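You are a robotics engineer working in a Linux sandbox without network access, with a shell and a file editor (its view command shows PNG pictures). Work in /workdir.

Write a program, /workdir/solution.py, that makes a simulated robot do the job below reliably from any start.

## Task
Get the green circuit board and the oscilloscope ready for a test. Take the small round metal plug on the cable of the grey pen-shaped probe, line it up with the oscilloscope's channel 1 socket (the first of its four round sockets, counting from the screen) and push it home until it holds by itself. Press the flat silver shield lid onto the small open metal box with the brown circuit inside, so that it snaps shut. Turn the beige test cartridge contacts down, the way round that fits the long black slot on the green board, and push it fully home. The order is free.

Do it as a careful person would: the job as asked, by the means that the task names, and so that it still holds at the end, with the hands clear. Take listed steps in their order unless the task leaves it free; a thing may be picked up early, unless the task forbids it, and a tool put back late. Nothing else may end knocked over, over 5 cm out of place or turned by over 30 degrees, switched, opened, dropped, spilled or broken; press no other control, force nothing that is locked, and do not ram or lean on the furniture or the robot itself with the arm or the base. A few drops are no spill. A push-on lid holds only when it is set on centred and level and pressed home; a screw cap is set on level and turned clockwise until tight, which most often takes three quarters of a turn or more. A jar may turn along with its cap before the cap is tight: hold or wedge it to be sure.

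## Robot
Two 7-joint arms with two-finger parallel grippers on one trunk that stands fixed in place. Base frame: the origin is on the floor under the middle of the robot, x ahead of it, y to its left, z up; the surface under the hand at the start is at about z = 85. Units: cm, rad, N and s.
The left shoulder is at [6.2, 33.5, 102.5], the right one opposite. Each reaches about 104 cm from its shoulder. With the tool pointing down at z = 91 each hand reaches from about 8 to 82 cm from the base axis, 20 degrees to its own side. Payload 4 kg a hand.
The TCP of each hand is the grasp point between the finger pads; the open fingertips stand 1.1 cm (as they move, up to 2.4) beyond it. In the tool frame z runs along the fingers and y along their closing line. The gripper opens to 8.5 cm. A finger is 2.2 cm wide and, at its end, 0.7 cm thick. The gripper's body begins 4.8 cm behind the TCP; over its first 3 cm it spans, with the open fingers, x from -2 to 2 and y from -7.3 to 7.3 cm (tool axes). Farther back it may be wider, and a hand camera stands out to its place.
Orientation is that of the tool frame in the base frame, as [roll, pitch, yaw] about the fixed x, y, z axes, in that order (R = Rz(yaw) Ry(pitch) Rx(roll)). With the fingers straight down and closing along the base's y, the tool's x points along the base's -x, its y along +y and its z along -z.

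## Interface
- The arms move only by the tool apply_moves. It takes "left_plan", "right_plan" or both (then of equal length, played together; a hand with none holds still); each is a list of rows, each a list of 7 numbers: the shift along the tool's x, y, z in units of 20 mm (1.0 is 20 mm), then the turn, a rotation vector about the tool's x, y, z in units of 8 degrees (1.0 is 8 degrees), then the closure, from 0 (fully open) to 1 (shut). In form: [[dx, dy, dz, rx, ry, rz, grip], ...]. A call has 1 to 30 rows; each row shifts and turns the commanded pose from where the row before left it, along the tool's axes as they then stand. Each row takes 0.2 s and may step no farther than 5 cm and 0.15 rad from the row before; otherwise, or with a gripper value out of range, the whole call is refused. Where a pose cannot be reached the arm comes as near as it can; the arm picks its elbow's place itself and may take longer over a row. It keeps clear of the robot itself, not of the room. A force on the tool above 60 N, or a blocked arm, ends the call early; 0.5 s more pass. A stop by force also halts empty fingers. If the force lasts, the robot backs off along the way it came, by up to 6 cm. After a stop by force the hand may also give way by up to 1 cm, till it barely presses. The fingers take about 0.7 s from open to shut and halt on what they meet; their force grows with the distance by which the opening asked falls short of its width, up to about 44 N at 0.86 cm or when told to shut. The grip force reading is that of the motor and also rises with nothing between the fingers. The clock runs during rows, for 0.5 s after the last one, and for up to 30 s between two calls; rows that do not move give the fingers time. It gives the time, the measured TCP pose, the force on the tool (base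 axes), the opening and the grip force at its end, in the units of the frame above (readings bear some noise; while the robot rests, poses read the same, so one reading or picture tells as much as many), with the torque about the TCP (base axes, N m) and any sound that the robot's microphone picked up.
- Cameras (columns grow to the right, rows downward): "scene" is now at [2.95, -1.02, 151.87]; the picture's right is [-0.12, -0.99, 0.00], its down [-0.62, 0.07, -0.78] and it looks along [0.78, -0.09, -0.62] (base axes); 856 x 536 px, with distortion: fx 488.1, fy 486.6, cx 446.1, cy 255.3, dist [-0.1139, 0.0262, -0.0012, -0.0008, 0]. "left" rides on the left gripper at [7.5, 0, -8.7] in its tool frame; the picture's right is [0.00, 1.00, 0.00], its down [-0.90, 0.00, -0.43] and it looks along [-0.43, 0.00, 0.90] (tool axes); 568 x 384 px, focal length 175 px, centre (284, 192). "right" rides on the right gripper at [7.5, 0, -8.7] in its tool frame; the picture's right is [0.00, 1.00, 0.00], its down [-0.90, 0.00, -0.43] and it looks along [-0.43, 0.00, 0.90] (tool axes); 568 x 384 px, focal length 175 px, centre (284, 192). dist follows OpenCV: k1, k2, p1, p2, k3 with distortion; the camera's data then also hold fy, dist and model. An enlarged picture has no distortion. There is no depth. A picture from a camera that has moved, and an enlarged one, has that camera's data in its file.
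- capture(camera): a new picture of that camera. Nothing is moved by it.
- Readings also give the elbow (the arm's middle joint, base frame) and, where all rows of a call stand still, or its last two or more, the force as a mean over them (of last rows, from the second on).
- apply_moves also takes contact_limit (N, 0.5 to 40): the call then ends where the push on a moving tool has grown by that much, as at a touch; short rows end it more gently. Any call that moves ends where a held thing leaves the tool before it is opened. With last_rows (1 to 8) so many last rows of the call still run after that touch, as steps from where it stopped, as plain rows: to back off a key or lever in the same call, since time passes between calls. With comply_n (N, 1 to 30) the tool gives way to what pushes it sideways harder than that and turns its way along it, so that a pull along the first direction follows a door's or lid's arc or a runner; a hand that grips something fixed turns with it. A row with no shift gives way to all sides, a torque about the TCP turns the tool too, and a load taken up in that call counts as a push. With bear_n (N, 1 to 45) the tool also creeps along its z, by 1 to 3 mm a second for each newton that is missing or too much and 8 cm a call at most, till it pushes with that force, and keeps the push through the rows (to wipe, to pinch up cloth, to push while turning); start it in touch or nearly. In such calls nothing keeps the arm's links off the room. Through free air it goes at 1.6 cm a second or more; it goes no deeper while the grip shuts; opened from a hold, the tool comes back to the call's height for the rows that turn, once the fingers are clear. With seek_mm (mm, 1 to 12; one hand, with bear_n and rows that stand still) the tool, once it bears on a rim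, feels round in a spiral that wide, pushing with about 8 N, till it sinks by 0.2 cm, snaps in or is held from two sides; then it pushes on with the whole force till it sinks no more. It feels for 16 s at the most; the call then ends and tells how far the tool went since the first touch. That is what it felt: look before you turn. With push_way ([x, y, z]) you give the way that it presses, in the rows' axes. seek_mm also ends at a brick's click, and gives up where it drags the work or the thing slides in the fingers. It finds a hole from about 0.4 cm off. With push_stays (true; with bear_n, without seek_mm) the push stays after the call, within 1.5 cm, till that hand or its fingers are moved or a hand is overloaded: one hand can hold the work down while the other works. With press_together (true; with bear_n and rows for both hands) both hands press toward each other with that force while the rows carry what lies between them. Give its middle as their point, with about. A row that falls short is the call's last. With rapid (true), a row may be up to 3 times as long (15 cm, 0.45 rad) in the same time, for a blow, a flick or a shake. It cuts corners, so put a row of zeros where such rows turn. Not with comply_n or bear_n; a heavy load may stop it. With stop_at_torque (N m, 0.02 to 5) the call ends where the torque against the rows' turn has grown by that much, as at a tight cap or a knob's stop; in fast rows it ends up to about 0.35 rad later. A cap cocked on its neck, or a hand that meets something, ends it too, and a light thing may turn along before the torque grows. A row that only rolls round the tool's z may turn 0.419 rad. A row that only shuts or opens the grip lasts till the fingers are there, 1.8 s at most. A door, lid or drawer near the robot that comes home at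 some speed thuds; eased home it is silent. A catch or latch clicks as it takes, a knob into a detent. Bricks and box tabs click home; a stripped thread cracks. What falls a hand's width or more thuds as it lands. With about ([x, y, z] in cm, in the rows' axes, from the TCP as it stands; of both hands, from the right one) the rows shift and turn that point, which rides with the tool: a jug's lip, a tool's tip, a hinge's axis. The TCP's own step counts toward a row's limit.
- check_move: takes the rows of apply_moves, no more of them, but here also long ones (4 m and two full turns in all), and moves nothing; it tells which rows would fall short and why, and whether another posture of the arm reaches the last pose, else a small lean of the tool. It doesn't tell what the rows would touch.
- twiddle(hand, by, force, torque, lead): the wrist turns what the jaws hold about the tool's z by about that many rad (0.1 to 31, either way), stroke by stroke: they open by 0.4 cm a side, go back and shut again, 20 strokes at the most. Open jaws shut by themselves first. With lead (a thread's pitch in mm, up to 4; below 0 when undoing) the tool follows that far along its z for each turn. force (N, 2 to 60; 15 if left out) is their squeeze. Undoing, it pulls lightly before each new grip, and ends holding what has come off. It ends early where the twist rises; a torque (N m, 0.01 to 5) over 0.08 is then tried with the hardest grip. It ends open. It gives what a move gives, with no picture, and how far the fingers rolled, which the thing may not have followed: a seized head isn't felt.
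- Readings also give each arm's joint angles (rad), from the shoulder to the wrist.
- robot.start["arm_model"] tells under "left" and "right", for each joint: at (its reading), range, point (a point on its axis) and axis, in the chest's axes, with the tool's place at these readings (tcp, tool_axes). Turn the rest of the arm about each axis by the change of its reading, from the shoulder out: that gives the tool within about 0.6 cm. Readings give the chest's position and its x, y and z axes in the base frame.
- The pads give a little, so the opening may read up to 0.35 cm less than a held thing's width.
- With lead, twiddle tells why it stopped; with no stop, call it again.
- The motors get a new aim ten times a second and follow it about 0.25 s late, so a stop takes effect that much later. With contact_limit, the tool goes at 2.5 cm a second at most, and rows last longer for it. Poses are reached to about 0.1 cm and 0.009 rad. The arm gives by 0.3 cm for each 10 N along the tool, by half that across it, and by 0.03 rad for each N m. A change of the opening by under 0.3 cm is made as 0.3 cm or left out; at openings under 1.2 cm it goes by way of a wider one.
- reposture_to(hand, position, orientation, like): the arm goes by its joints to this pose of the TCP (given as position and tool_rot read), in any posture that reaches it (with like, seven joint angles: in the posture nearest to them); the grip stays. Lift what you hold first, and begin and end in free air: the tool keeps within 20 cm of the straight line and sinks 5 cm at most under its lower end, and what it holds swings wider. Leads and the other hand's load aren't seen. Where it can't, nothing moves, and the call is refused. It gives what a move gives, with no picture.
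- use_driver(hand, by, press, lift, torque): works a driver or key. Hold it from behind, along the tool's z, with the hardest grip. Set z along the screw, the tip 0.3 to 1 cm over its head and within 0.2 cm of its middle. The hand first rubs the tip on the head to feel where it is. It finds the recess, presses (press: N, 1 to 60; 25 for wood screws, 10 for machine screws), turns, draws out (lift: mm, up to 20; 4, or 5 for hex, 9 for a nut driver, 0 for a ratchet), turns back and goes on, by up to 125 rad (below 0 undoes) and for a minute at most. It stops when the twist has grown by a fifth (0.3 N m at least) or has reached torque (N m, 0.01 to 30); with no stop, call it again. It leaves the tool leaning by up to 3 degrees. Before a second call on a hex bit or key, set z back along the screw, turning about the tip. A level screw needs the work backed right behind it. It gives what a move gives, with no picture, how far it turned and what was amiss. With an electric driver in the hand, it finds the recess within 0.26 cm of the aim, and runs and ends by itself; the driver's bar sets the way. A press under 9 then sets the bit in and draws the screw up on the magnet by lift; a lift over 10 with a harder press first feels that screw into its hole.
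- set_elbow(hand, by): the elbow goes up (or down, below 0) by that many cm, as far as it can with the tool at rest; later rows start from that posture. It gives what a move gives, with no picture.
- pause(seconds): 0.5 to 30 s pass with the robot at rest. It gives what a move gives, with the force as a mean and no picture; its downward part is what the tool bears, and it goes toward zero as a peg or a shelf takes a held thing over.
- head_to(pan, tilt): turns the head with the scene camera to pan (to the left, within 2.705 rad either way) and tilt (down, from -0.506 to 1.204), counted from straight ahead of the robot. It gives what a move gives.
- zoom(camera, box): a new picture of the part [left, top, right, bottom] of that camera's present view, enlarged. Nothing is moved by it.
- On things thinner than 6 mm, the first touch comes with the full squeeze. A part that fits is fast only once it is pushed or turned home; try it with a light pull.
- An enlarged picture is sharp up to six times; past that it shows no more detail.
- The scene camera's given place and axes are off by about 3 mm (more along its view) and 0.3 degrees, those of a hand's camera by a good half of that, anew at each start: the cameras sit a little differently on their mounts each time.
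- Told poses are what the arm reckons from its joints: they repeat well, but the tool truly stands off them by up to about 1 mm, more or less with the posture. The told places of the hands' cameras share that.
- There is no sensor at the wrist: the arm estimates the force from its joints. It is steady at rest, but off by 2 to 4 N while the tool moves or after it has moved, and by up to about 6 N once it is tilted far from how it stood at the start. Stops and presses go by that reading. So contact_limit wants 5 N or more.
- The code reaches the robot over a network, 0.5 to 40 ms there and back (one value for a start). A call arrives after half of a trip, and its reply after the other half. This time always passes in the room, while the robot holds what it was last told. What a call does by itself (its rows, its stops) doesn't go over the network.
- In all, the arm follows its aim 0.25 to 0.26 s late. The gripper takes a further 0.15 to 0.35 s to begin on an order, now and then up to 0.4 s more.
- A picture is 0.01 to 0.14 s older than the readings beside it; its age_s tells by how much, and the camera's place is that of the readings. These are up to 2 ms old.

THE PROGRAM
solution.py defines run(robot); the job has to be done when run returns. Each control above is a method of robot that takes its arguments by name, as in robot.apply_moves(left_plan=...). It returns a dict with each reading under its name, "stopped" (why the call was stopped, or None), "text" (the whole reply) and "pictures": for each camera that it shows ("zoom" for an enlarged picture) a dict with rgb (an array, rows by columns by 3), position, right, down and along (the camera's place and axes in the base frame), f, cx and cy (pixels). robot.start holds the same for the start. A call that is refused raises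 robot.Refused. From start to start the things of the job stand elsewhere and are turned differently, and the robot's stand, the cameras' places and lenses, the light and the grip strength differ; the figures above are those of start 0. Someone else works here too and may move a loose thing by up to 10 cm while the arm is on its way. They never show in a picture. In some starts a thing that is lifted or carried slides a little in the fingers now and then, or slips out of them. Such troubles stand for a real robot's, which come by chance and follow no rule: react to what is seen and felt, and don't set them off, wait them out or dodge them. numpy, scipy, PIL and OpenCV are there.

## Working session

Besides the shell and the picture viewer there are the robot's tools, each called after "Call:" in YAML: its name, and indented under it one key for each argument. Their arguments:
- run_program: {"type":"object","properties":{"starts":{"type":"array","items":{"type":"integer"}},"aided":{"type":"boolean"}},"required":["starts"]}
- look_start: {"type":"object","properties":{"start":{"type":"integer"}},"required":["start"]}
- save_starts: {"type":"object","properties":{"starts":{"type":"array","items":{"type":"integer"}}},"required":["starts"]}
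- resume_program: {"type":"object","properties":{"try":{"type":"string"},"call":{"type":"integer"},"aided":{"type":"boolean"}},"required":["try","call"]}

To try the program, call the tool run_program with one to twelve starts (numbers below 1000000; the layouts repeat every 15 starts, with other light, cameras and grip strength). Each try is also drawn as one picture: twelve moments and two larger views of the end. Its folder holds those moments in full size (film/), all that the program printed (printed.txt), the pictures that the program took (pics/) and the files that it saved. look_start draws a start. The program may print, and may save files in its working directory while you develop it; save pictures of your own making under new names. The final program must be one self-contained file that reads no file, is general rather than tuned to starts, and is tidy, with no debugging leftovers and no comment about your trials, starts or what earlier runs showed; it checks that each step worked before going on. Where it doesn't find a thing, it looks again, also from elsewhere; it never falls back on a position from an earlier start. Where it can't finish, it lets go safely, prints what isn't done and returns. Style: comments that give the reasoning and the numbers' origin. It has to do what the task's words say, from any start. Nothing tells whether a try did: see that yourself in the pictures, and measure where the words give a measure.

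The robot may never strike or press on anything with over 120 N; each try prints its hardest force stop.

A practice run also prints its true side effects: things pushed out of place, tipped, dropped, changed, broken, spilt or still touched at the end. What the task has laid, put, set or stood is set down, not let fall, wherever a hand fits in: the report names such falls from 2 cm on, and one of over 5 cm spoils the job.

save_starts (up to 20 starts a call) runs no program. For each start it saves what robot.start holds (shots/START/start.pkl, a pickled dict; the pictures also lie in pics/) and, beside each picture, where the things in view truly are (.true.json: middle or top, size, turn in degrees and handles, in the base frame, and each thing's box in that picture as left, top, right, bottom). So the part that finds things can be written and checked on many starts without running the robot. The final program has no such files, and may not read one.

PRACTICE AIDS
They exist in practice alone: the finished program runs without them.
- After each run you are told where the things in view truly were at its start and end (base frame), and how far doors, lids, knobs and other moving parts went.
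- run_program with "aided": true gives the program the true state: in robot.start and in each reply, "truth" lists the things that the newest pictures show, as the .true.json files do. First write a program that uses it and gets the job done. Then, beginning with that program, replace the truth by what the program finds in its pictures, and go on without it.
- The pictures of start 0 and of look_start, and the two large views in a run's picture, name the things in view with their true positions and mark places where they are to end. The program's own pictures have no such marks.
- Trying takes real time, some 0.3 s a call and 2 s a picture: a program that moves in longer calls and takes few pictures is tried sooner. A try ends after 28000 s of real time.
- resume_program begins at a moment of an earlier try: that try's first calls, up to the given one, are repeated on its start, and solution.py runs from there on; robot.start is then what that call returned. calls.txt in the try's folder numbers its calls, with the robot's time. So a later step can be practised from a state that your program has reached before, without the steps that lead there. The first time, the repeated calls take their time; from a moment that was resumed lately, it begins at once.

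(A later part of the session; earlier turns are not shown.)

```bash
cd /workdir && sed -n 1,480p solution.py
```

```text
"""Get the circuit board and the oscilloscope ready for a test.

1. The left hand presses the shield lid onto its box.
2. The left hand takes the cartridge and passes it to the right one, which pushes
   it into the board's slot, contacts down.
3. The right hand pushes the probe's plug into socket 1, while the left one holds
   the oscilloscope down.

The head's pictures tell by its colours roughly where a part lies. A hand's camera
then measures it by its edges. The same camera measures the part in the fingers, so
its errors cancel when the two are lined up.

A step is done when its catch is heard to snap and the part is seen to stay after
the fingers have left it. Otherwise the step is tried again from what is then seen.
"""

import contextlib
import itertools
import re

import cv2
import numpy as np
from numpy.linalg import inv, norm
from scipy.ndimage import gaussian_filter1d, map_coordinates
from scipy.optimize import least_squares
from scipy.spatial.transform import Rotation

# ---------------------------------------------------------------------------
# Geometry. A pose is a 4 x 4 matrix; lengths are in cm, angles in degrees.
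# ---------------------------------------------------------------------------

X, Y, Z = np.eye(3)


def shift(*by):
    """The pose that only shifts, by a vector or by its three numbers."""
    pose = np.eye(4)
    pose[:3, 3] = np.hstack(by)
    return pose


def turn(vector):
    """The pose that only turns, by a rotation vector."""
    pose = np.eye(4)
    pose[:3, :3] = cv2.Rodrigues(np.radians(np.asarray(vector, float)))[0]
    return pose


def axes(x, z):
    """The pose that has these x and z axes."""
    pose = np.eye(4)
    pose[:3, :3] = np.c_[x, np.cross(z, x), z]
    return pose


def place(pose):
    return pose[:3, 3].copy()


def carried(pose, points):
    """Where points lie that are given in the pose's own frame."""
    return np.asarray(points, float) @ pose[:3, :3].T + pose[:3, 3]


def turn_between(a, b):
    """The rotation vector from pose a to pose b, in the axes of a."""
    return np.degrees(Rotation.from_matrix(a[:3, :3].T @ b[:3, :3]).as_rotvec())


def heading(vector):
    return np.degrees(np.arctan2(vector[1], vector[0]))


def wrapped(angle):
    return (angle + 180) % 360 - 180


def tilt(pose):
    """How far its z axis is off the vertical, whichever way up."""
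    return np.degrees(np.arccos(min(abs(pose[2, 2]), 1)))


def face_up(pose):
    return pose if pose[2, 2] > 0 else pose @ turn(180 * X)


def levelled(pose):
    """The same pose without its tilt, and the same way up."""
    return shift(place(pose)) @ turn(heading(pose[:, 0]) * Z) @ inv(face_up(pose)) @ pose


def over(pose, x, y):
    """The same pose over another place of the bench."""
    return shift(x - pose[0, 3], y - pose[1, 3], 0) @ pose


def tool(yaw=0.0, lean=0.0):
    """Fingers down, the camera on the side `yaw`; then the fingers swing toward that side."""
    return turn(yaw * Z) @ axes(X, -Z) @ turn(lean * Y)


# ---------------------------------------------------------------------------
# Pictures
# ---------------------------------------------------------------------------

class View:
    """An undistorted picture with the pose of its camera (right, down, along)."""

    def __init__(self, picture, pose=None):
        if pose is None:
            pose = shift(picture["position"])
            pose[:3, :3] = np.c_[picture["right"], picture["down"], picture["along"]]
        self.pose = pose
        self.rgb = np.asarray(picture["rgb"], np.float32)
        # A fourth layer is high on bare metal, and low on mat, wood and board alike.
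        self.layers = np.dstack([self.rgb, self.rgb.min(2) - 0.5 * self.rgb.max(2)])
        smooth = cv2.GaussianBlur(self.rgb, (0, 0), 0.7)   # against the grain
        self.hsv = cv2.cvtColor(smooth / 255, cv2.COLOR_RGB2HSV).clip(0, (360, 1, 1))
        self.f = picture["f"]
        self.centre = np.array([picture["cx"], picture["cy"]], float)

    def depth(self, points):
        return (points - self.pose[:3, 3]) @ self.pose[:3, 2]

    def pixels(self, points):
        """Array indices (column, row); the camera counts from the pixels' corners."""
        local = (points - self.pose[:3, 3]) @ self.pose[:3, :3]
        return self.centre - 0.5 + self.f * local[..., :2] / np.maximum(local[..., 2:], 0.1)

    def inset(self, pixels):
        """How many pixels inside the picture's border they lie; 0 outside it."""
        return np.minimum(pixels, np.array(self.rgb.shape[1::-1]) - 1 - pixels).min(-1).clip(0)

    def blank(self, corners):
        """Give what a body with these corners hides no colour at all."""
        cv2.fillConvexPoly(self.hsv, cv2.convexHull(self.pixels(corners).astype(np.int32)), (0, 0, -1))


# ---------------------------------------------------------------------------
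# The robot. Its figures are those of its description and of its arm model.
# ---------------------------------------------------------------------------

TABLE = 85.0                          # the bench top
OPEN = 8.53                           # what the open gripper reads
PAD_GIVE = 0.35                       # by how much the opening may differ from a held thing's width
ROW_SHIFT, ROW_TURN = 2.0, 8.0        # the units of a row
ROWS_A_CALL = 30
MOST_ZOOM = 6
HAND_PICTURE = np.array([568, 384])
HAND_FOCAL = 175.0
HAND_CAMERA = shift(7.5, 0, -8.7) @ turn(-25.51 * Y) @ axes(Y, Z)   # in the tool's frame
WRIST = 30.95                         # from the TCP back to the wrist's joint
ARM = 73.4                            # from the shoulder to that joint, stretched


class Trouble(Exception):
    """A step did not go as it should."""


def fingertips(opening):
    """How far the tips stand beyond the TCP: on 5.7 cm links they swing from 1.15 (open) to 2.45."""
    return 1.15 + 5.26 * (np.sqrt(1 - (0.659 - (OPEN - opening) / 11.43) ** 2) - 0.752)


class Hand:
    """One arm. Rows count from the commanded pose, which `aim` keeps track of."""

    def __init__(self, rig, name, side):
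        self.rig, self.name, self.side = rig, name, side
        self.shoulder = np.array([6.2, 33.5 * side, 102.5])
        self.camera = HAND_CAMERA
        self.aim = self.pose
        self.closure = 0.0
        self.load = None       # the part that it holds,
        self.grip = None       # that part's pose in the tool's frame,
        self.slipped = False   # and whether the robot has felt it leave

    def reading(self, what):
        return self.rig.readings[f"{self.name}_{what}"]

    @property
    def pose(self):
        pose = shift(self.reading("position"))
        pose[:3, :3] = Rotation.from_euler("xyz", self.reading("tool_rot")).as_matrix()
        return pose

    @property
    def force(self):
        return np.array(self.reading("wrist_force"))

    @property
    def width(self):
        """How wide the load is between the pads."""
        return self.load.size[abs(self.grip[1, :3]).argmax()]

    @property
    def holds(self):
        """Whether the load is still between the pads, as far as the hand can feel."""
        return not self.slipped and abs(self.reading("opening") - self.width) <= PAD_GIVE

    def swing_and_yaw(self, pose):
        """Split an orientation into a swing from straight down and a yaw; also give the wrist's twist.

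        The last joint is mid-range when the camera faces away from the shoulder
        and ends short of half a turn either way, so the twist counts from there.
        """
        axis = np.cross(-Z, pose[:3, 2])
        swing = axis / max(norm(axis), 1e-9) * np.degrees(np.arctan2(norm(axis), -pose[2, 2]))
        outward = heading(place(pose) - self.shoulder)
        twist = wrapped(heading((turn(-swing) @ pose)[:3, 0]) - outward)
        return swing, outward + twist, twist

    def stretch(self, pose):
        return norm(carried(pose, -WRIST * Z) - self.shoulder)

    def strain(self, pose):
        """0 with the arm bent to 50 cm and the wrist mid-range, 1 just short of the end of either."""
        return max(abs(self.stretch(pose) - 50) / (ARM - 0.5 - 50), abs(self.swing_and_yaw(pose)[2]) / 175)

    def first_in_reach(self, choices, pose_for=np.asarray):
        """The first choice whose pose leaves the arm 7 % of its room, else the least strained."""
        return min(choices, key=lambda choice: max(self.strain(pose_for(choice)), 0.93))

    def rows_between(self, first, last, step):
        """Rows of up to `step` cm along a straight line, which never wind the wrist past its end."""
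        start, end = (np.hstack([*self.swing_and_yaw(pose)[:2], place(pose)]) for pose in (first, last))

        def path(count):
            mixes = np.linspace(start, end, count + 1)
            return [shift(mix[4:]) @ turn(mix[:3]) @ tool(mix[3]) for mix in mixes]

        coarse = path(10)
        angle = 10 * max(norm(turn_between(a, b)) for a, b in zip(coarse, coarse[1:]))
        # A row may turn 8.6 degrees, or 24 if it only rolls.
        most = 22 if np.delete(abs(end - start), 3).max() < 1e-9 else 7.5
        poses = path(int(max(norm(end[4:] - start[4:]) / step, angle / most)) + 1)
        return [[*place(inv(a) @ b) / ROW_SHIFT, *turn_between(a, b) / ROW_TURN, self.closure]
                for a, b in zip(poses, poses[1:])]

    def rest(self, count=1):
        """Rows that stand still."""
        return [[0, 0, 0, 0, 0, 0, self.closure]] * count

    def play(self, rows, **options):
        """Run the rows; tell why they were stopped, or None."""
        for first in range(0, len(rows), ROWS_A_CALL):
            plan = {f"{self.name}_plan": np.round(rows[first:first + ROWS_A_CALL], 6).tolist()}
            stopped = self.rig.call("apply_moves", **plan, **options)["stopped"]
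            if stopped:
                self.aim = self.pose
                self.slipped |= "left the tool" in stopped
                return stopped
        return None

    def push_to(self, goal, step=0.2, via=(), **options):
        """Command a pose that the tool may not get to, as when it presses."""
        poses = [self.aim, *via, goal]
        rows = [row for first, last in zip(poses, poses[1:]) for row in self.rows_between(first, last, step)]
        self.aim = goal
        return self.play(rows + self.rest(), **options)

    def move(self, goal, step=4.0, **options):
        """Move through free air.

        What is left between the aim and the tool is partly the joints' friction
        (about 1 mm) and partly an error in the tracked aim, so the aim takes over
        most of it, and all of a gap that friction cannot explain.
        """
        stopped = self.push_to(goal, step, **options)
        gap, twist = place(inv(self.aim) @ self.pose), turn_between(self.aim, self.pose)
        share = 0.6 if norm(gap) < 0.25 else 1.0
        self.aim = self.aim @ shift(share * gap) @ turn(share * twist)
        return stopped

    def open_to(self, opening):
        self.closure = float(np.clip(1 - opening / OPEN, 0, 1))
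        self.play(self.rest())

    def look(self, points, margin):
        """An enlarged picture that holds some points, with `margin` cm round them."""
        pose = self.pose @ self.camera
        local = carried(inv(pose), points)
        scale = HAND_FOCAL / np.maximum(local[:, 2:], 1)
        low, high = ((local[:, :2] - margin) * scale).min(0), ((local[:, :2] + margin) * scale).max(0)
        half = HAND_PICTURE / 2 * np.clip(max((high - low) / HAND_PICTURE), 1 / MOST_ZOOM, 1)
        centre = np.clip((HAND_PICTURE + low + high) / 2, half, HAND_PICTURE - half)
        return View(self.rig.zoom(self.name, centre, half), pose)

    def look_round(self, point, margin):
        """A picture in which to search round a point: without the fingers, which look like grey parts."""
        view, opening = self.look([point], margin), self.reading("opening")
        ends = ((1.2, opening / 2, opening / 2 + 0.9, fingertips(opening)), (2, opening / 2, 7.3, -4.8))
        for side in (1, -1):
            view.blank(carried(self.pose, [(x, side * y, z) for half, inner, outer, z in ends
                                           for x in (-half, half) for y in (inner, outer)]))
        return view

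    def look_at(self, outline, pose, margin):
        """An enlarged picture of the edges that show on a part."""
        pieces = np.array(outline(place(inv(pose) @ self.pose @ self.camera)), float)
        return self.look(carried(pose, pieces[:, :3]), margin)


class Rig:
    """The robot with its latest readings."""

    def __init__(self, robot):
        self.robot = robot
        self.readings = robot.start
        self.snapped = False   # a catch snaps as it takes, and pops as it lets go
        head = robot.start["pictures"]["scene"]
        self.head_place = np.array(head["position"])
        self.head_centre = np.array([head["cx"], head["cy"]])
        self.head_half = np.array(head["rgb"].shape[1::-1]) / 2
        self.head_focal = head["f"]
        self.left, self.right = Hand(self, "left", 1), Hand(self, "right", -1)

    def ask(self, control, **arguments):
        try:
            return getattr(self.robot, control)(**arguments)
        except self.robot.Refused as refusal:
            raise Trouble(f"a call was refused: {refusal}") from refusal

    def call(self, control, **arguments):
        """A control that moves something: keep its readings, and listen for the catches."""
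        self.readings = self.ask(control, **arguments)
        for sounds in re.findall(r"heard:(.*)", self.readings["text"]):
            for sound in re.findall(r"snap|click|pop", sounds):
                self.snapped = sound != "pop"
        return self.readings

    def zoom(self, camera, centre, half):
        box = [int(round(value)) for value in (*(centre - half), *(centre + half))]
        return self.ask("zoom", camera=camera, box=box)["pictures"]["zoom"]

    def look(self, pan, dip, span):
        """Turn the head; an enlarged picture that is `span` degrees high."""
        self.call("head_to", pan=float(np.radians(pan)), tilt=float(np.radians(dip)))
        half = self.head_half * self.head_focal * np.tan(np.radians(span / 2)) / self.head_half[1]
        return View(self.zoom("scene", self.head_centre, half))


# ---------------------------------------------------------------------------
# Measuring: a part's edges are fitted to a picture
# ---------------------------------------------------------------------------
# An edge is a list of short pieces. A piece holds its middle (columns 0-2), half
# its run (3-5), the side on which its mix of the picture's layers is higher (6-8),
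# that mix (9-12), and whether it is a thin line instead of a step (13).

RED, BLUE, PALE = np.eye(4)[[0, 2, 3]]
LIGHT, GREEN = np.array([1, 1, 1, 0]) / 3, np.array([-1, 1, 0, 0])
DARK, WARM = -LIGHT, RED - BLUE
ANY = np.zeros(4)   # whatever contrast there is, for edges with a changing background


def edge(start, end, higher, mix, thin=False, piece=0.4):
    """A straight edge, in pieces about `piece` cm long."""
    start, end = np.array(start, float), np.array(end, float)
    count = max(1, round(norm(end - start) / piece))
    half = (end - start) / count / 2
    return [[*(start + (2 * i + 1) * half), *half, *higher, *mix, thin] for i in range(count)]


def rectangle(centre, size, sign, mix, thin=False):
    """A level rectangle without the last 2 mm to its corners; sign 1 where the inside is higher."""
    pieces = []
    for out, along in ((X, Y), (-X, Y), (Y, X), (-Y, X)):
        middle = np.array(centre) + out * np.r_[size, 0] / 2
        run = along * (np.r_[size, 0] / 2 - 0.2)
        pieces += edge(middle - run, middle + run, -sign * out, mix, thin)
    return pieces


def circle(centre, radius, sign, mix, thin=False, plane=(X, Y), angles=range(0, 360, 45)):
    """Short tangents to a circle; sign 1 where the inside is higher."""
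    pieces = []
    for angle in np.radians(angles):
        out = np.cos(angle) * plane[0] + np.sin(angle) * plane[1]
        along = np.cos(angle) * plane[1] - np.sin(angle) * plane[0]
        pieces.append([*(centre + radius * out), *(0.15 * radius * along), *(-sign * out), *mix, thin])
    return pieces


def rod(eye, start, end, radius, mix, facing=(), taper=0.0, piece=0.4):
    """The two outlines of a round rod as seen from `eye`, or those that face every way of `facing`."""
    along = (end - start) / norm(end - start)
    toward = np.cross(np.cross(along, eye - start), along)
    cosine = min(radius / norm(toward), 1)
    toward /= norm(toward)
    pieces = []
    for side in (1, -1):
        out = cosine * toward + side * np.sqrt(1 - cosine ** 2) * np.cross(along, toward)
        if all(out @ way > 0 for way in facing):
            pieces += edge(start + radius * out, end + (radius - taper) * out, -out, mix, piece=piece)
    return pieces


def block(eye, size, radius, lengths):
    """The outline of a block whose edges are rounded, so each is a quarter of a rod.

    `lengths` are those of the pieces along x, y and z.
    """
    core = np.array(size) / 2 - radius
    pieces = []
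    for along, piece in zip((X, Y, Z), lengths):
        first, second = np.roll(along, 1), np.roll(along, 2)
        for facing in itertools.product((first, -first), (second, -second)):
            middle = sum(facing) * core
            pieces += rod(eye, middle - along * core, middle + along * core, radius, ANY, facing, piece=piece)
    return pieces


def trace(view, pose, pieces, reach):
    """Look across each piece, up to `reach` cm, for its edge.

    Gives which pieces have found one, and for those its normal and its place in the picture.
    """
    middles = carried(pose, pieces[:, :3])
    at = view.pixels(middles)
    run = view.pixels(carried(pose, pieces[:, :3] + pieces[:, 3:6])) - at
    higher = view.pixels(carried(pose, pieces[:, :3] + 0.01 * pieces[:, 6:9])) - at
    normal = run[:, ::-1] * [1, -1] / norm(run, axis=1, keepdims=True)
    normal *= np.sign((normal * higher).sum(1, keepdims=True))

    # The layers every half pixel across each piece, as a mean along it, with 5 pixels to spare for the filters.
    reach = max(reach * view.f / view.depth(middles).mean(), 2.0)
    across = np.arange(-int(2 * reach) - 10, int(2 * reach) + 11) / 2
    grid = (at[:, None, None] + across[:, None, None] * normal[:, None, None]
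            + np.linspace(-1, 1, 9)[:, None] * run[:, None, None])
    layers = np.stack([map_coordinates(view.layers[..., i], grid.T[::-1], order=1, mode="nearest").T.mean(2)
                       for i in range(4)], -1)

    # A step shows as a slope, a thin line as a crest.
    slope = 2 * gaussian_filter1d(layers, 2.0, axis=1, order=1)
    crest = -5 * gaussian_filter1d(layers, 2.5, axis=1, order=2)
    mix = pieces[:, None, 9:13]
    answer = (np.where(pieces[:, 13, None, None] > 0, crest, slope) * mix).sum(2)
    answer = np.where(mix.any(2), answer, norm(slope[..., :3], axis=2) / 1.7)

    # The strongest peak, nearer ones preferred; a parabola through it tells its place between the samples.
    peaks = (answer >= np.roll(answer, 1, 1)) & (answer > np.roll(answer, -1, 1)) & (abs(across) <= reach)
    best = np.where(peaks, answer * (1 - 0.6 * (across / reach) ** 2), -1).argmax(1).clip(1, len(across) - 2)
    rows = np.arange(len(pieces))
    before, top, after = (answer[rows, best + i] for i in (-1, 0, 1))
    offset = across[best] + 0.25 * (before - after) / np.minimum(before - 2 * top + after, -1e-6)
    found = peaks[rows, best] & (top > 1.5) & (view.inset(at) > 5)   # 1.5 grey levels a pixel tops the grain
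    return found, normal[found], (at + offset[:, None] * normal)[found]


def fit(view, outline, guess, slack, reach=0.3, frame=None):
    """The pose that lays a part's edges on the picture's, and the share of them that match to 0.3 mm.

    `outline` gives the edges that show from a place in the part's own frame.
    `slack` tells how far the guess may be off along and about each of its own
    axes, or those of `frame`. In five rounds the search narrows from `reach` to 0.4 mm.
    """
    frame = guess if frame is None else frame
    local = inv(frame) @ guess

    def moved(change):
        return frame @ shift(change[:3]) @ turn(change[3:]) @ local

    def misses(change, middles, normal, seen):
        points = carried(moved(change), middles)
        return ((view.pixels(points) - seen) * normal).sum(1) * view.depth(points) / view.f

    def costs(change, window, traced):
        # Wrong edges count ever less the farther off they are.
        errors = misses(change, *traced) / (window / 2.5)
        return np.r_[errors / np.sqrt(1 + errors ** 2), 0.3 * change / slack]

    change = np.zeros(6)
    for window in np.geomspace(reach, 0.04, 5):
        pieces = np.array(outline(carried(inv(moved(change)), place(view.pose))), float)
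        found, normal, seen = trace(view, moved(change), pieces, window)
        traced = pieces[found, :3], normal, seen
        change = least_squares(costs, change, args=(window, traced), x_scale=[1, 1, 1, 20, 20, 20], method="lm").x
    return moved(change), np.sum(abs(misses(change, *traced)) < 0.03) / len(pieces)
```

```bash
cd /workdir && sed -n 480,900p solution.py
```

```text
# The parts' edges as seen from `eye`. All sizes were measured from close pictures of the parts.

def finger_edges(eye):
    """The open pads against the wooden bench, in the tool's frame."""
    pieces = []
    for side in (Y, -Y):
        face = side * OPEN / 2
        pieces += edge(face + (-1.11, 0, -2.4), face + (-1.11, 0, 0.4), -X, RED)
        pieces += edge(face + (-0.6, 0, 1.14), face + (0.6, 0, 1.14), Z, RED, piece=0.2)
        for corner, out, mix in (((1.0, 0, 0.92), Z, WARM), ((-1.11, 0, -2.59), -Z, RED)):
            pieces += edge(face + corner + 0.05 * side, face + corner + 0.45 * side, out, mix, piece=0.1)
    return pieces


def lid_edges(eye):
    """From the middle of the top face, x along the length; two holes tell its ends apart.

    Where the skirt shows, its two edges are easily mixed up, so that side is left out.
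    """
    sides = [piece for piece in rectangle((0, 0, 0), LID.size[:2], 1, PALE)
             if (piece[:3] - eye) @ piece[6:9] < 0.15 * abs(eye[2])]
    return sides + circle((1.19, -1.8, 0), 0.2, -1, PALE) + circle((0, 1.8, 0), 0.2, -1, PALE)


def box_edges(eye):
    """From the middle of the bright rim, x toward the lime connector."""
    return rectangle((0, 0, 0), BOX.size[:2], 1, LIGHT, thin=True)


def rim_edges(eye):
    """What shows of the box past the lid held over it: the near side, and 5 mm of those next to it."""
    out = max((X, -X, Y, -Y), key=lambda way: way @ eye)
    pieces = [piece for piece in box_edges(eye) if piece[6:9] @ out < -0.5]
    for side in (np.cross(Z, out), np.cross(out, Z)):
        corner = (out + side) * BOX.size / 2
        pieces += edge(corner - 0.1 * out, corner - 0.5 * out, side, LIGHT, thin=True, piece=0.08)
    return pieces


def cartridge_edges(eye):
    """From the middle of the body, x away from the contacts, z out of the label."""
    if abs(eye[2]) < 3:
        # Edge-on, only the two ends and the crease between them tell where it is: many pieces there.
        crease = np.array([2.815, 3.553 * np.sign(eye[1]), 0])
        return (block(eye, CARTRIDGE.size, 0.22, (0.6, 0.6, 0.1))
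                + edge(crease - 0.4 * Z, crease + 0.4 * Z, X, ANY, piece=0.08))
    pieces = block(eye, CARTRIDGE.size, 0.22, (0.4, 0.4, 0.4))
    if eye[2] > 0:   # the dark window and the white label show
        pieces += rectangle((0.81, 0, 0.7), (1.38, 5.18), -1, LIGHT)
        pieces += rectangle((-1.5, 0, 0.7), (2.0, 6.0), 1, BLUE)
    return pieces


def slot_edges(eye):
    """From the middle of the mouth, y along it, x away from the board's gold edge.

    A chip's dot and end, a hole and two wires beside it tell how far off it is.
    """
    pieces = (circle((-2.165, 1.327, -1.06), 0.157, 1, LIGHT) + circle((1.817, 0, -1.47), 0.296, -1, LIGHT)
              + edge((-2.4, -2.515, -1.06), (-1.5, -2.51, -1.06), -Y, GREEN, piece=0.3)
              + edge((3.11, -0.3, -1.35), (3.1, 0.6, -1.35), X, LIGHT, thin=True, piece=0.3)
              + edge((3.555, 0.05, -1.35), (3.53, 0.95, -1.35), X, LIGHT, thin=True, piece=0.3))
    for side in (X, -X):
        pieces += edge(0.44 * side - 2.2 * Y, 0.44 * side + 2.2 * Y, side, GREEN)
    for end in (Y, -Y):   # the ears with their brass eyelets, unless the housing hides them
        if 2.2 - eye @ end < 0.4 * eye[2]:
            rim = 2.99 * end - (1.53 if eye @ end > 3 else 0.65) * Z
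            pieces += circle(2.678 * end - 0.65 * Z, 0.166, 1, RED, thin=True)
            pieces += edge(rim - 0.3 * X, rim + 0.3 * X, end, GREEN, piece=0.2)
    return pieces


def socket_edges(eye):
    """From the mouth of socket 1, x into the panel: the insulators, tubes and rings of all four."""
    pieces = []
    for mouth in np.arange(4)[:, None] * (0, -3.4, 0.046):
        pieces += circle(mouth, 0.23, 1, LIGHT, plane=(Y, Z))
        pieces += rod(eye, mouth + 0.1 * X, mouth + 0.9 * X, 0.483, ANY)
        pieces += circle(mouth + 1.55 * X, 0.854, 1, ANY, plane=(Y, Z), angles=range(0, 181, 20))
    return pieces


def plug_edges(eye):
    """From the middle of the dark body, x toward the metal barrel with its groove.

    The pads hide the body's sides. The taper of the cable's sleeve tells how far off the plug is.
    """
    return (rod(eye, 1.5 * X, 2.9 * X, 0.71, ANY)
            + circle(2.97 * X, 0.71, 1, ANY, plane=(Y, Z), angles=range(30, 151, 15))
            + circle(1.656 * X, 0.71, 1, DARK, thin=True, plane=(Y, Z), angles=range(45, 136, 15))
            + edge((1.345, -0.6, 0.7), (1.345, 0.6, 0.7), X, LIGHT)
            + rod(eye, -1.7 * X, -2.5 * X, 0.348, DARK, taper=0.125, piece=0.2))


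# ---------------------------------------------------------------------------
# Finding: a part's coloured patches are searched for in the bench's plane
# ---------------------------------------------------------------------------
# A patch is a level rectangle in the part's frame: a colour test, its middle, its size.

def colour(hue=(0, 360), saturation=(0, 1), value=(0, 1), wanted=True):
    """A test on an HSV picture."""
    def test(hsv):
        inside = (hsv[..., 0] - hue[0]) % 360 <= hue[1] - hue[0]
        for channel, (low, high) in ((1, saturation), (2, value)):
            inside &= (low <= hsv[..., channel]) & (hsv[..., channel] <= high)
        return (inside == wanted).astype(np.float32)
    return test


def border(size, test):
    """Four patches just outside a rectangle."""
    x, y = np.array(size) / 2 + 0.3
    return ([(test, (side * x, 0, 0), (0.5, size[1])) for side in (1, -1)]
            + [(test, (0, side * y, 0), (size[0], 0.5)) for side in (1, -1)])


def colour_map(views, test, cells, height, step):
    """How much of each cell of a level grid passes a colour test, blended from all pictures."""
    points = np.dstack([cells, np.full(cells.shape[:2], height)])
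    shown = weights = np.zeros(cells.shape[:2])
    for view in views:
        pixels = view.pixels(points).astype(np.float32)
        blur = 0.4 * step * view.f / (view.pose[2, 3] - height + 5)   # to about a cell
        mask = cv2.GaussianBlur(test(view.hsv), (0, 0), blur)
        weight = view.inset(pixels) ** 2   # pictures darken toward their borders
        shown = shown + weight * cv2.remap(mask, pixels, None, cv2.INTER_LINEAR)
        weights = weights + weight
    return (shown / np.maximum(weights, 1)).astype(np.float32)


def search(views, patches, height, centre, reach, step, yaws, passed=()):
    """The best pose of a part that lies level at some height, and its score.

    The score is the geometric mean of how much of each patch has its colour, so
    a thing has to show them all. Places within 3 cm of those `passed` are left out.
    """
    radius = int(max(norm(np.abs(at[:2]) + np.array(size) / 2) for _, at, size in patches) / step) + 1
    near = step * np.stack(np.mgrid[-radius:radius + 1, -radius:radius + 1], -1)
    counts = (np.array(reach) / step).astype(int) + radius
    cells = np.array(centre)[:2] + step * np.stack(np.mgrid[-counts[0]:counts[0] + 1, -counts[1]:counts[1] + 1], -1)
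    maps = [colour_map(views, test, cells, height + at[2], step) for test, at, _ in patches]
    cells = cells[radius:-radius, radius:-radius]
    allowed = np.all([norm(cells - spot[:2], axis=2) > 3 for spot in passed], axis=0)
    found = []
    for yaw in yaws:
        local = near @ turn(yaw * Z)[:2, :2]
        score = 0
        for shown, (_, at, size) in zip(maps, patches):
            patch = np.clip((np.array(size) / 2 - abs(local - at[:2])) / step + 0.5, 0, 1).prod(2)
            share = cv2.matchTemplate(shown, (patch / patch.sum()).astype(np.float32), cv2.TM_CCORR)
            score = score + np.log(np.maximum(share, 0.01)) / len(maps)
        score = np.exp(score) * allowed
        cell = np.unravel_index(score.argmax(), score.shape)
        found.append((shift(cells[cell], height) @ turn(yaw * Z), score[cell]))
    return max(found, key=lambda one: one[1])


def locate(views, part, centre, reach, fallen, passed=()):
    """Search in steps of 3 mm at every heading, then finely; None if nothing looks like the part.

    One that has fallen may lie on its face or on other things, which are up to
    2.2 cm high, and may look foreshortened, so it need not score as high.
    """
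    looks = [(0, part.least, part.patches), *(part.fallen_looks if fallen else ())]
    heights = part.height + np.array([0, 1.1, 2.2] if fallen else [0])
    found = []
    for (roll, least, patches), height in itertools.product(looks, heights):
        pose, _ = search(views, patches, height, centre, reach, 0.3, range(0, 360, 10), passed)
        yaws = heading(pose[:, 0]) + np.arange(-10, 11, 2)
        pose, score = search(views, patches, height, place(pose), (0.8, 0.8), 0.1, yaws)
        found.append((pose @ turn(roll * X), score - least))
    pose, surplus = max(found, key=lambda one: one[1])
    return pose if surplus >= (-0.12 if fallen else 0) else None


class Part:
    def __init__(self, name, edges, height, least, patches, size=None, fallen_looks=()):
        self.name, self.edges, self.patches = name, edges, patches
        self.height = height               # of its frame when it rests on the bench, or on the 2 mm mat there
        self.least = least                 # the lowest score that counts as found, well under its usual one
        self.size = size                   # along the axes of its frame
        self.fallen_looks = fallen_looks   # other ways in which it may lie: a roll, a lowest score, patches


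# The colours are those of the parts in pictures, with room for the light and the cameras' colour cast.
GREY = colour(saturation=(0, 0.27), value=(0.3, 1))
STEEL = colour(saturation=(0, 0.27), value=(0.2, 1))
NICKEL = colour(saturation=(0, 0.42), value=(0.2, 1))
SLATE = colour(saturation=(0, 0.25), value=(0, 0.45))
BLACK = colour(value=(0, 0.22))
COLOURED = colour(saturation=(0.27, 1))
WOOD_OR_MAT = colour((15, 215), (0.3, 1))
BROWN, NOT_BROWN = (colour((10, 45), (0.6, 1), (0, 0.6), wanted) for wanted in (True, False))
LACQUER, NOT_LACQUER = (colour((130, 180), (0.25, 1), (0.25, 1), wanted) for wanted in (True, False))
BEIGE, NOT_BEIGE = (colour((28, 60), (0.2, 0.47), (0.3, 1), wanted) for wanted in (True, False))
GOLD = colour((35, 65), (0.25, 0.7), (0.3, 1))
SCARLET = colour((-15, 12), (0.35, 1), (0.15, 1))
LIME = colour((60, 110), (0.35, 1), (0.15, 1))
CONTACTS = (colour((35, 170), (0.25, 1)), (-3.7, 0, 0.1), (1.1, 3.3))   # gold on green

LID = Part("lid", lid_edges, height=85.6, least=0.8, size=(7.36, 5.62, 0.4), patches=[
    *[(STEEL, (x, y, 0), (3.5, 2.65)) for x in (-1.8, 1.8) for y in (-1.38, 1.38)],
    *border((7.5, 5.7), COLOURED)])

BOX = Part("box", box_edges, height=87.39, least=0.62, size=(7.11, 5.37, 2.2), patches=[
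    (BROWN, (0, 0, 0), (7.0, 5.2)),              # the circuit
    (LIME, (2.57, 0.45, -0.5), (0.45, 3.0)),     # its connector
    (SCARLET, (-0.52, 1.78, -0.7), (0.7, 0.7)),  # its coil
    *border((7.2, 5.4), NOT_BROWN)])

CARTRIDGE = Part("cartridge", cartridge_edges, height=85.9, least=0.7, size=(5.8, 7.2, 1.4), patches=[
    (BEIGE, (2.2, 0, 0.7), (1.3, 7.0)),
    (BLACK, (0.8, 0, 0.7), (1.4, 5.2)),          # the window
    (GREY, (-1.5, 0, 0.7), (2.0, 6.0)),          # the label
    CONTACTS],
    # Its plain back has to score higher, for pale wood looks much like it.
    fallen_looks=[(180, 0.9, [*[(BEIGE, (x, y, 0.7), (2.7, 3.4)) for x in (-1.4, 1.4) for y in (-1.75, 1.75)],
                              CONTACTS, *border((6.2, 7.6), NOT_BEIGE)])])

SLOT = Part("slot", slot_edges, height=87.17, least=0.68, patches=[
    (NOT_LACQUER, (0, 0, -0.3), (0.9, 5.8)),
    (colour(value=(0, 0.5)), (0, 0, 0), (0.9, 4.4)),
    (SLATE, (-2.1, 0, -1.05), (1.5, 5.0)),       # the chip beside it
    (GOLD, (-5.25, 0, -1.5), (1.1, 7.2)),        # the board's edge
    (LACQUER, (-3.8, 0, -1.5), (1.6, 5.0)),
    (LACQUER, (2.6, 0.5, -1.5), (2.0, 4.0))])

SOCKET = Part("socket", socket_edges, height=88.25, least=0.33, patches=[
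    (colour((12, 35), (0.35, 1), (0.2, 1)), (1.4, 0, 0.6), (0.5, 1.2)),   # the rings of sockets 1, 3 and 4
    (SCARLET, (1.4, -6.8, 0.7), (0.5, 1.2)),
    (colour((70, 130), (0.2, 1)), (1.4, -10.2, 0.7), (0.5, 1.2)),
    (colour(value=(0, 0.33)), (1.2, 4, 4.5), (1.0, 6.0)),                 # the screen, next to socket 1
    (GREY, (1.2, -5, 2.2), (0.8, 10.0))])                                 # the panel


def plug_patches(ground):
    return [(SLATE, (0, 0, 0.6), (2.7, 1.4)),
            (NICKEL, (2.2, 0, 0.5), (1.4, 1.3)),
            (colour(value=(0, 0.3)), (-2.0, 0, 0), (1.2, 0.5)),           # the cable's sleeve
            (ground, (3.6, 0, 0.5), (0.7, 1.4)),                          # free ground ahead and beside
            *[(ground, (1.5, side * 1.2, 0.6), (3.0, 0.4)) for side in (1, -1)],
            *[(ground, (-3.8, side * 0.55, -0.3), (1.6, 0.4)) for side in (1, -1)]]


# Red ground counts only after a fall, for pliers with red handles look much like a plug on it.
PLUG = Part("plug", plug_edges, height=85.73, least=0.82, size=(2.7, 1.48, 1.48),
            patches=plug_patches(WOOD_OR_MAT), fallen_looks=[(0, 0.82, plug_patches(COLOURED))])


# ---------------------------------------------------------------------------
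# The job
# ---------------------------------------------------------------------------

BENCH = (60, 0), (36, 75)   # the middle of the bench, and how far from it the arms can work
CLEAR = 104.0               # a height of the TCP that clears all things in mid bench
FIRM = 30.0                 # the most that a push fit takes, in N
TOUCH = 5.0                 # the lightest touch that tops the error of the arm's force estimate

# How far a guess may be off, along and about a part's axes or, if held, the tool's.
RESTING = (1, 1, 0.3, 0.2, 0.2, 10)        # on the bench it lies level
FALLEN = (1, 1, 1.5, 15, 15, 10)           # after a fall it may lean on something
HELD = (0.5, 0.02, 0.5, 0.06, 0.5, 0.06)   # in the fingers it can only slide in the pads' plane
MATCH = 0.62                               # a true fit matches a greater share of the edges than this

LID_SEAT = shift(0, 0, 0.45)   # the lid's top as it meets the box, from the rim
CARD_TIP = shift(-4.5, 0, 0)   # the end of the contacts, in the cartridge's frame
UPRIGHT = axes(Z, -X)          # the cartridge in the slot's frame; its label says "label to the gold edge"
PLUG_TIP = shift(2.97, 0, 0)   # the end of the barrel, in the plug's frame


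def squared(grip):
    """A part's pose in the tool as the jaws force it: centred, and flat against the pads."""
    normal = grip[:3, abs(grip[1, :3]).argmax()]
    rotation = turn(np.degrees(np.cross(normal, Y)) * np.sign(normal[1])) @ shift(-place(grip)) @ grip
    return shift(place(grip) * (1, 0, 1)) @ rotation


class Push:
    """A held part on its way along `way`: at `target` it meets the mouth, `home` cm farther it is home."""

    def __init__(self, hand, target, way, home):
        self.hand, self.target, self.way, self.home = hand, target, way, home
        self.unloaded = hand.force
        hand.rig.snapped = False

    @property
    def depth(self):
        return (place(self.hand.pose @ self.hand.grip) - place(self.target)) @ self.way

    @property
    def force(self):
        return (self.unloaded - self.hand.force) @ self.way

    def press(self, force):
        """Push on up to a force or a snap. The arm gives 1 cm for about 20 N, so a step adds 3 to 8 N."""
        for _ in range(12):
            missing = force - self.force
            if self.hand.rig.snapped or missing < 1.5 or self.depth > self.home + 0.6:
                break
            if self.hand.push_to(shift(self.way * np.clip(missing / 20, 0.15, 0.4)) @ self.hand.aim):
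                break

    def ease(self):
        """Take most of the push off, lest the hand lurch as it lets go.

        The force may read up to 6 N too high, so a little stays: it must not become a pull.
        """
        for _ in range(3):
            if self.force > 8:
                self.hand.push_to(shift(-self.way * self.force / 25) @ self.hand.aim, 0.4)

    def seek(self):
        """Feel round on the rim for the mouth, which takes a part only within about 1 mm."""
        self.ease()
        way = self.hand.pose[:3, :3].T @ self.way
        self.hand.play(self.hand.rest(2), bear_n=12, seek_mm=3, push_way=way.tolist())
        self.hand.aim = self.hand.pose

    def rock(self, tip, angle):
        """Tip the part about its front end, the one way in which the pads do not square it."""
        pivot = shift(carried(self.hand.grip, place(tip)))
        self.hand.push_to(self.hand.aim @ pivot @ turn(angle * Y) @ inv(pivot), 0.2)

    def finish(self):
        """Ease off; with no snap back out step by step, for the catch may still take."""
        self.ease()
        for _ in range(8):
            if not self.hand.rig.snapped and self.depth > -1.2:
                self.hand.push_to(shift(-0.5 * self.way) @ self.hand.aim, 0.5)
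        if not self.hand.rig.snapped:
            raise Trouble(f"the {self.hand.load.name} did not snap home")


class Job:
    def __init__(self, robot):
        self.rig = Rig(robot)
        self.left, self.right = self.hands = self.rig.left, self.rig.right
        self.places = {}   # the latest pose of each part that has been found
        self.fallen = {}   # where each part that got loose was last held
        self.tiles = []    # the head's latest pictures of the bench
        self.misses = 0    # how often the fingers have shut without the part

    # -- moving ------------------------------------------------------------

    @staticmethod
    def go(hand, goal, step=4.0, **options):
        """Move, and make sure that the hand has met nothing and got there."""
        stopped = hand.move(goal, step, **options)
        if stopped:
            raise Trouble(stopped)
        if norm(place(hand.pose) - place(goal)) > 0.7:
            raise Trouble(f"the {hand.name} hand cannot reach {place(goal).round()}")

    @staticmethod
    def raised(hand, pose, height=CLEAR):
        """Drawn back along the fingers and up to a height, and in where the arm is too short."""
        way = Z - pose[:3, 2]
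        pose = shift(way / way[2] * max(height - pose[2, 3], 0)) @ pose
        inward = (hand.shoulder - place(pose)) * (1, 1, 0)
        return shift(inward / norm(inward) * max(hand.stretch(pose) - ARM + 1.5, 0) * 1.3) @ pose

    def travel(self, hand, goal):
        """Go to a pose; if it is more than a hand's width off, over the top of the things between.

        A load goes no higher than it has to, so that a fall does it no harm.
        """
        angles = np.degrees(hand.reading("joint angles"))
        leans_back, wrung = angles[1] < 0, abs(angles[[2, 4]]).max() > 90
        if leans_back or (wrung and hand.load is None):
            self.unfold(hand)
        if norm(place(goal)[:2] - place(hand.aim)[:2]) > 14:
            height = CLEAR if hand.load is None else max(goal[2, 3], hand.aim[2, 3])
            for pose in (hand.aim, goal):
                if pose[2, 3] < height - 1:
                    self.go(hand, self.raised(hand, pose, height))
        self.go(hand, goal, 3.0)

    def park(self, hand):
        """Out of the head's view and of the other hand's way.

        A load stays over the bench, high enough to pass over the standing cartridge.
        """
        goal = shift(28, 55 * hand.side, 115) @ tool(30 * hand.side, 10)
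        if hand.load:
            high = shift(0, 0, max(98 - hand.aim[2, 3], 0)) @ hand.aim
            self.travel(hand, hand.first_in_reach([over(high, x, 36 * hand.side) for x in range(40, 61, 4)]))
        elif norm(place(hand.pose) - place(goal)) > 1:
            if hand.aim[2, 3] < CLEAR - 1:
                self.go(hand, self.raised(hand, hand.aim))
            hand.move(goal, 3.0)

    def unfold(self, hand):
        """Bring an arm that leans back or is wrung into a plain posture, by its joints.

        On a straight line it might turn over, and then meet a joint's end or drop its elbow.
        The joint angles are those of the arm model with the elbow up, straight ahead.
        """
        if hand.aim[2, 3] < CLEAR - 1:
            hand.move(self.raised(hand, hand.aim), 2.0)
        self.rig.call("reposture_to", hand=hand.name, position=[52, 33.5 * hand.side, 110],
                      orientation=[np.pi, 0, 0], like=[0, 0.35, 0, 1.25, 0, 1.54, 0])
        hand.aim = hand.pose

    @staticmethod
    def lift_off(hand):
        """Rise straight up. After a lasting push the first move only takes the load off."""
        height = hand.pose[2, 3] + 2.5
        for _ in range(4):
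            if hand.pose[2, 3] < height - 0.5:
                hand.aim = hand.pose
                hand.move(shift(0, 0, 2.5) @ hand.aim, 0.8)

    # -- looking -----------------------------------------------------------

    @staticmethod
    def calibrate(hand):
        """Find where the camera sits on its mount, up to 3 mm off, from how it sees its own fingers."""
        slack = (0.3, 0.3, 0.3, 0.01, 0.01, 0.01)
        best = MATCH
        for x, y in ((38, 35), (34, 25), (36, 45)):   # over the bare front of the bench, till the fit is good
```

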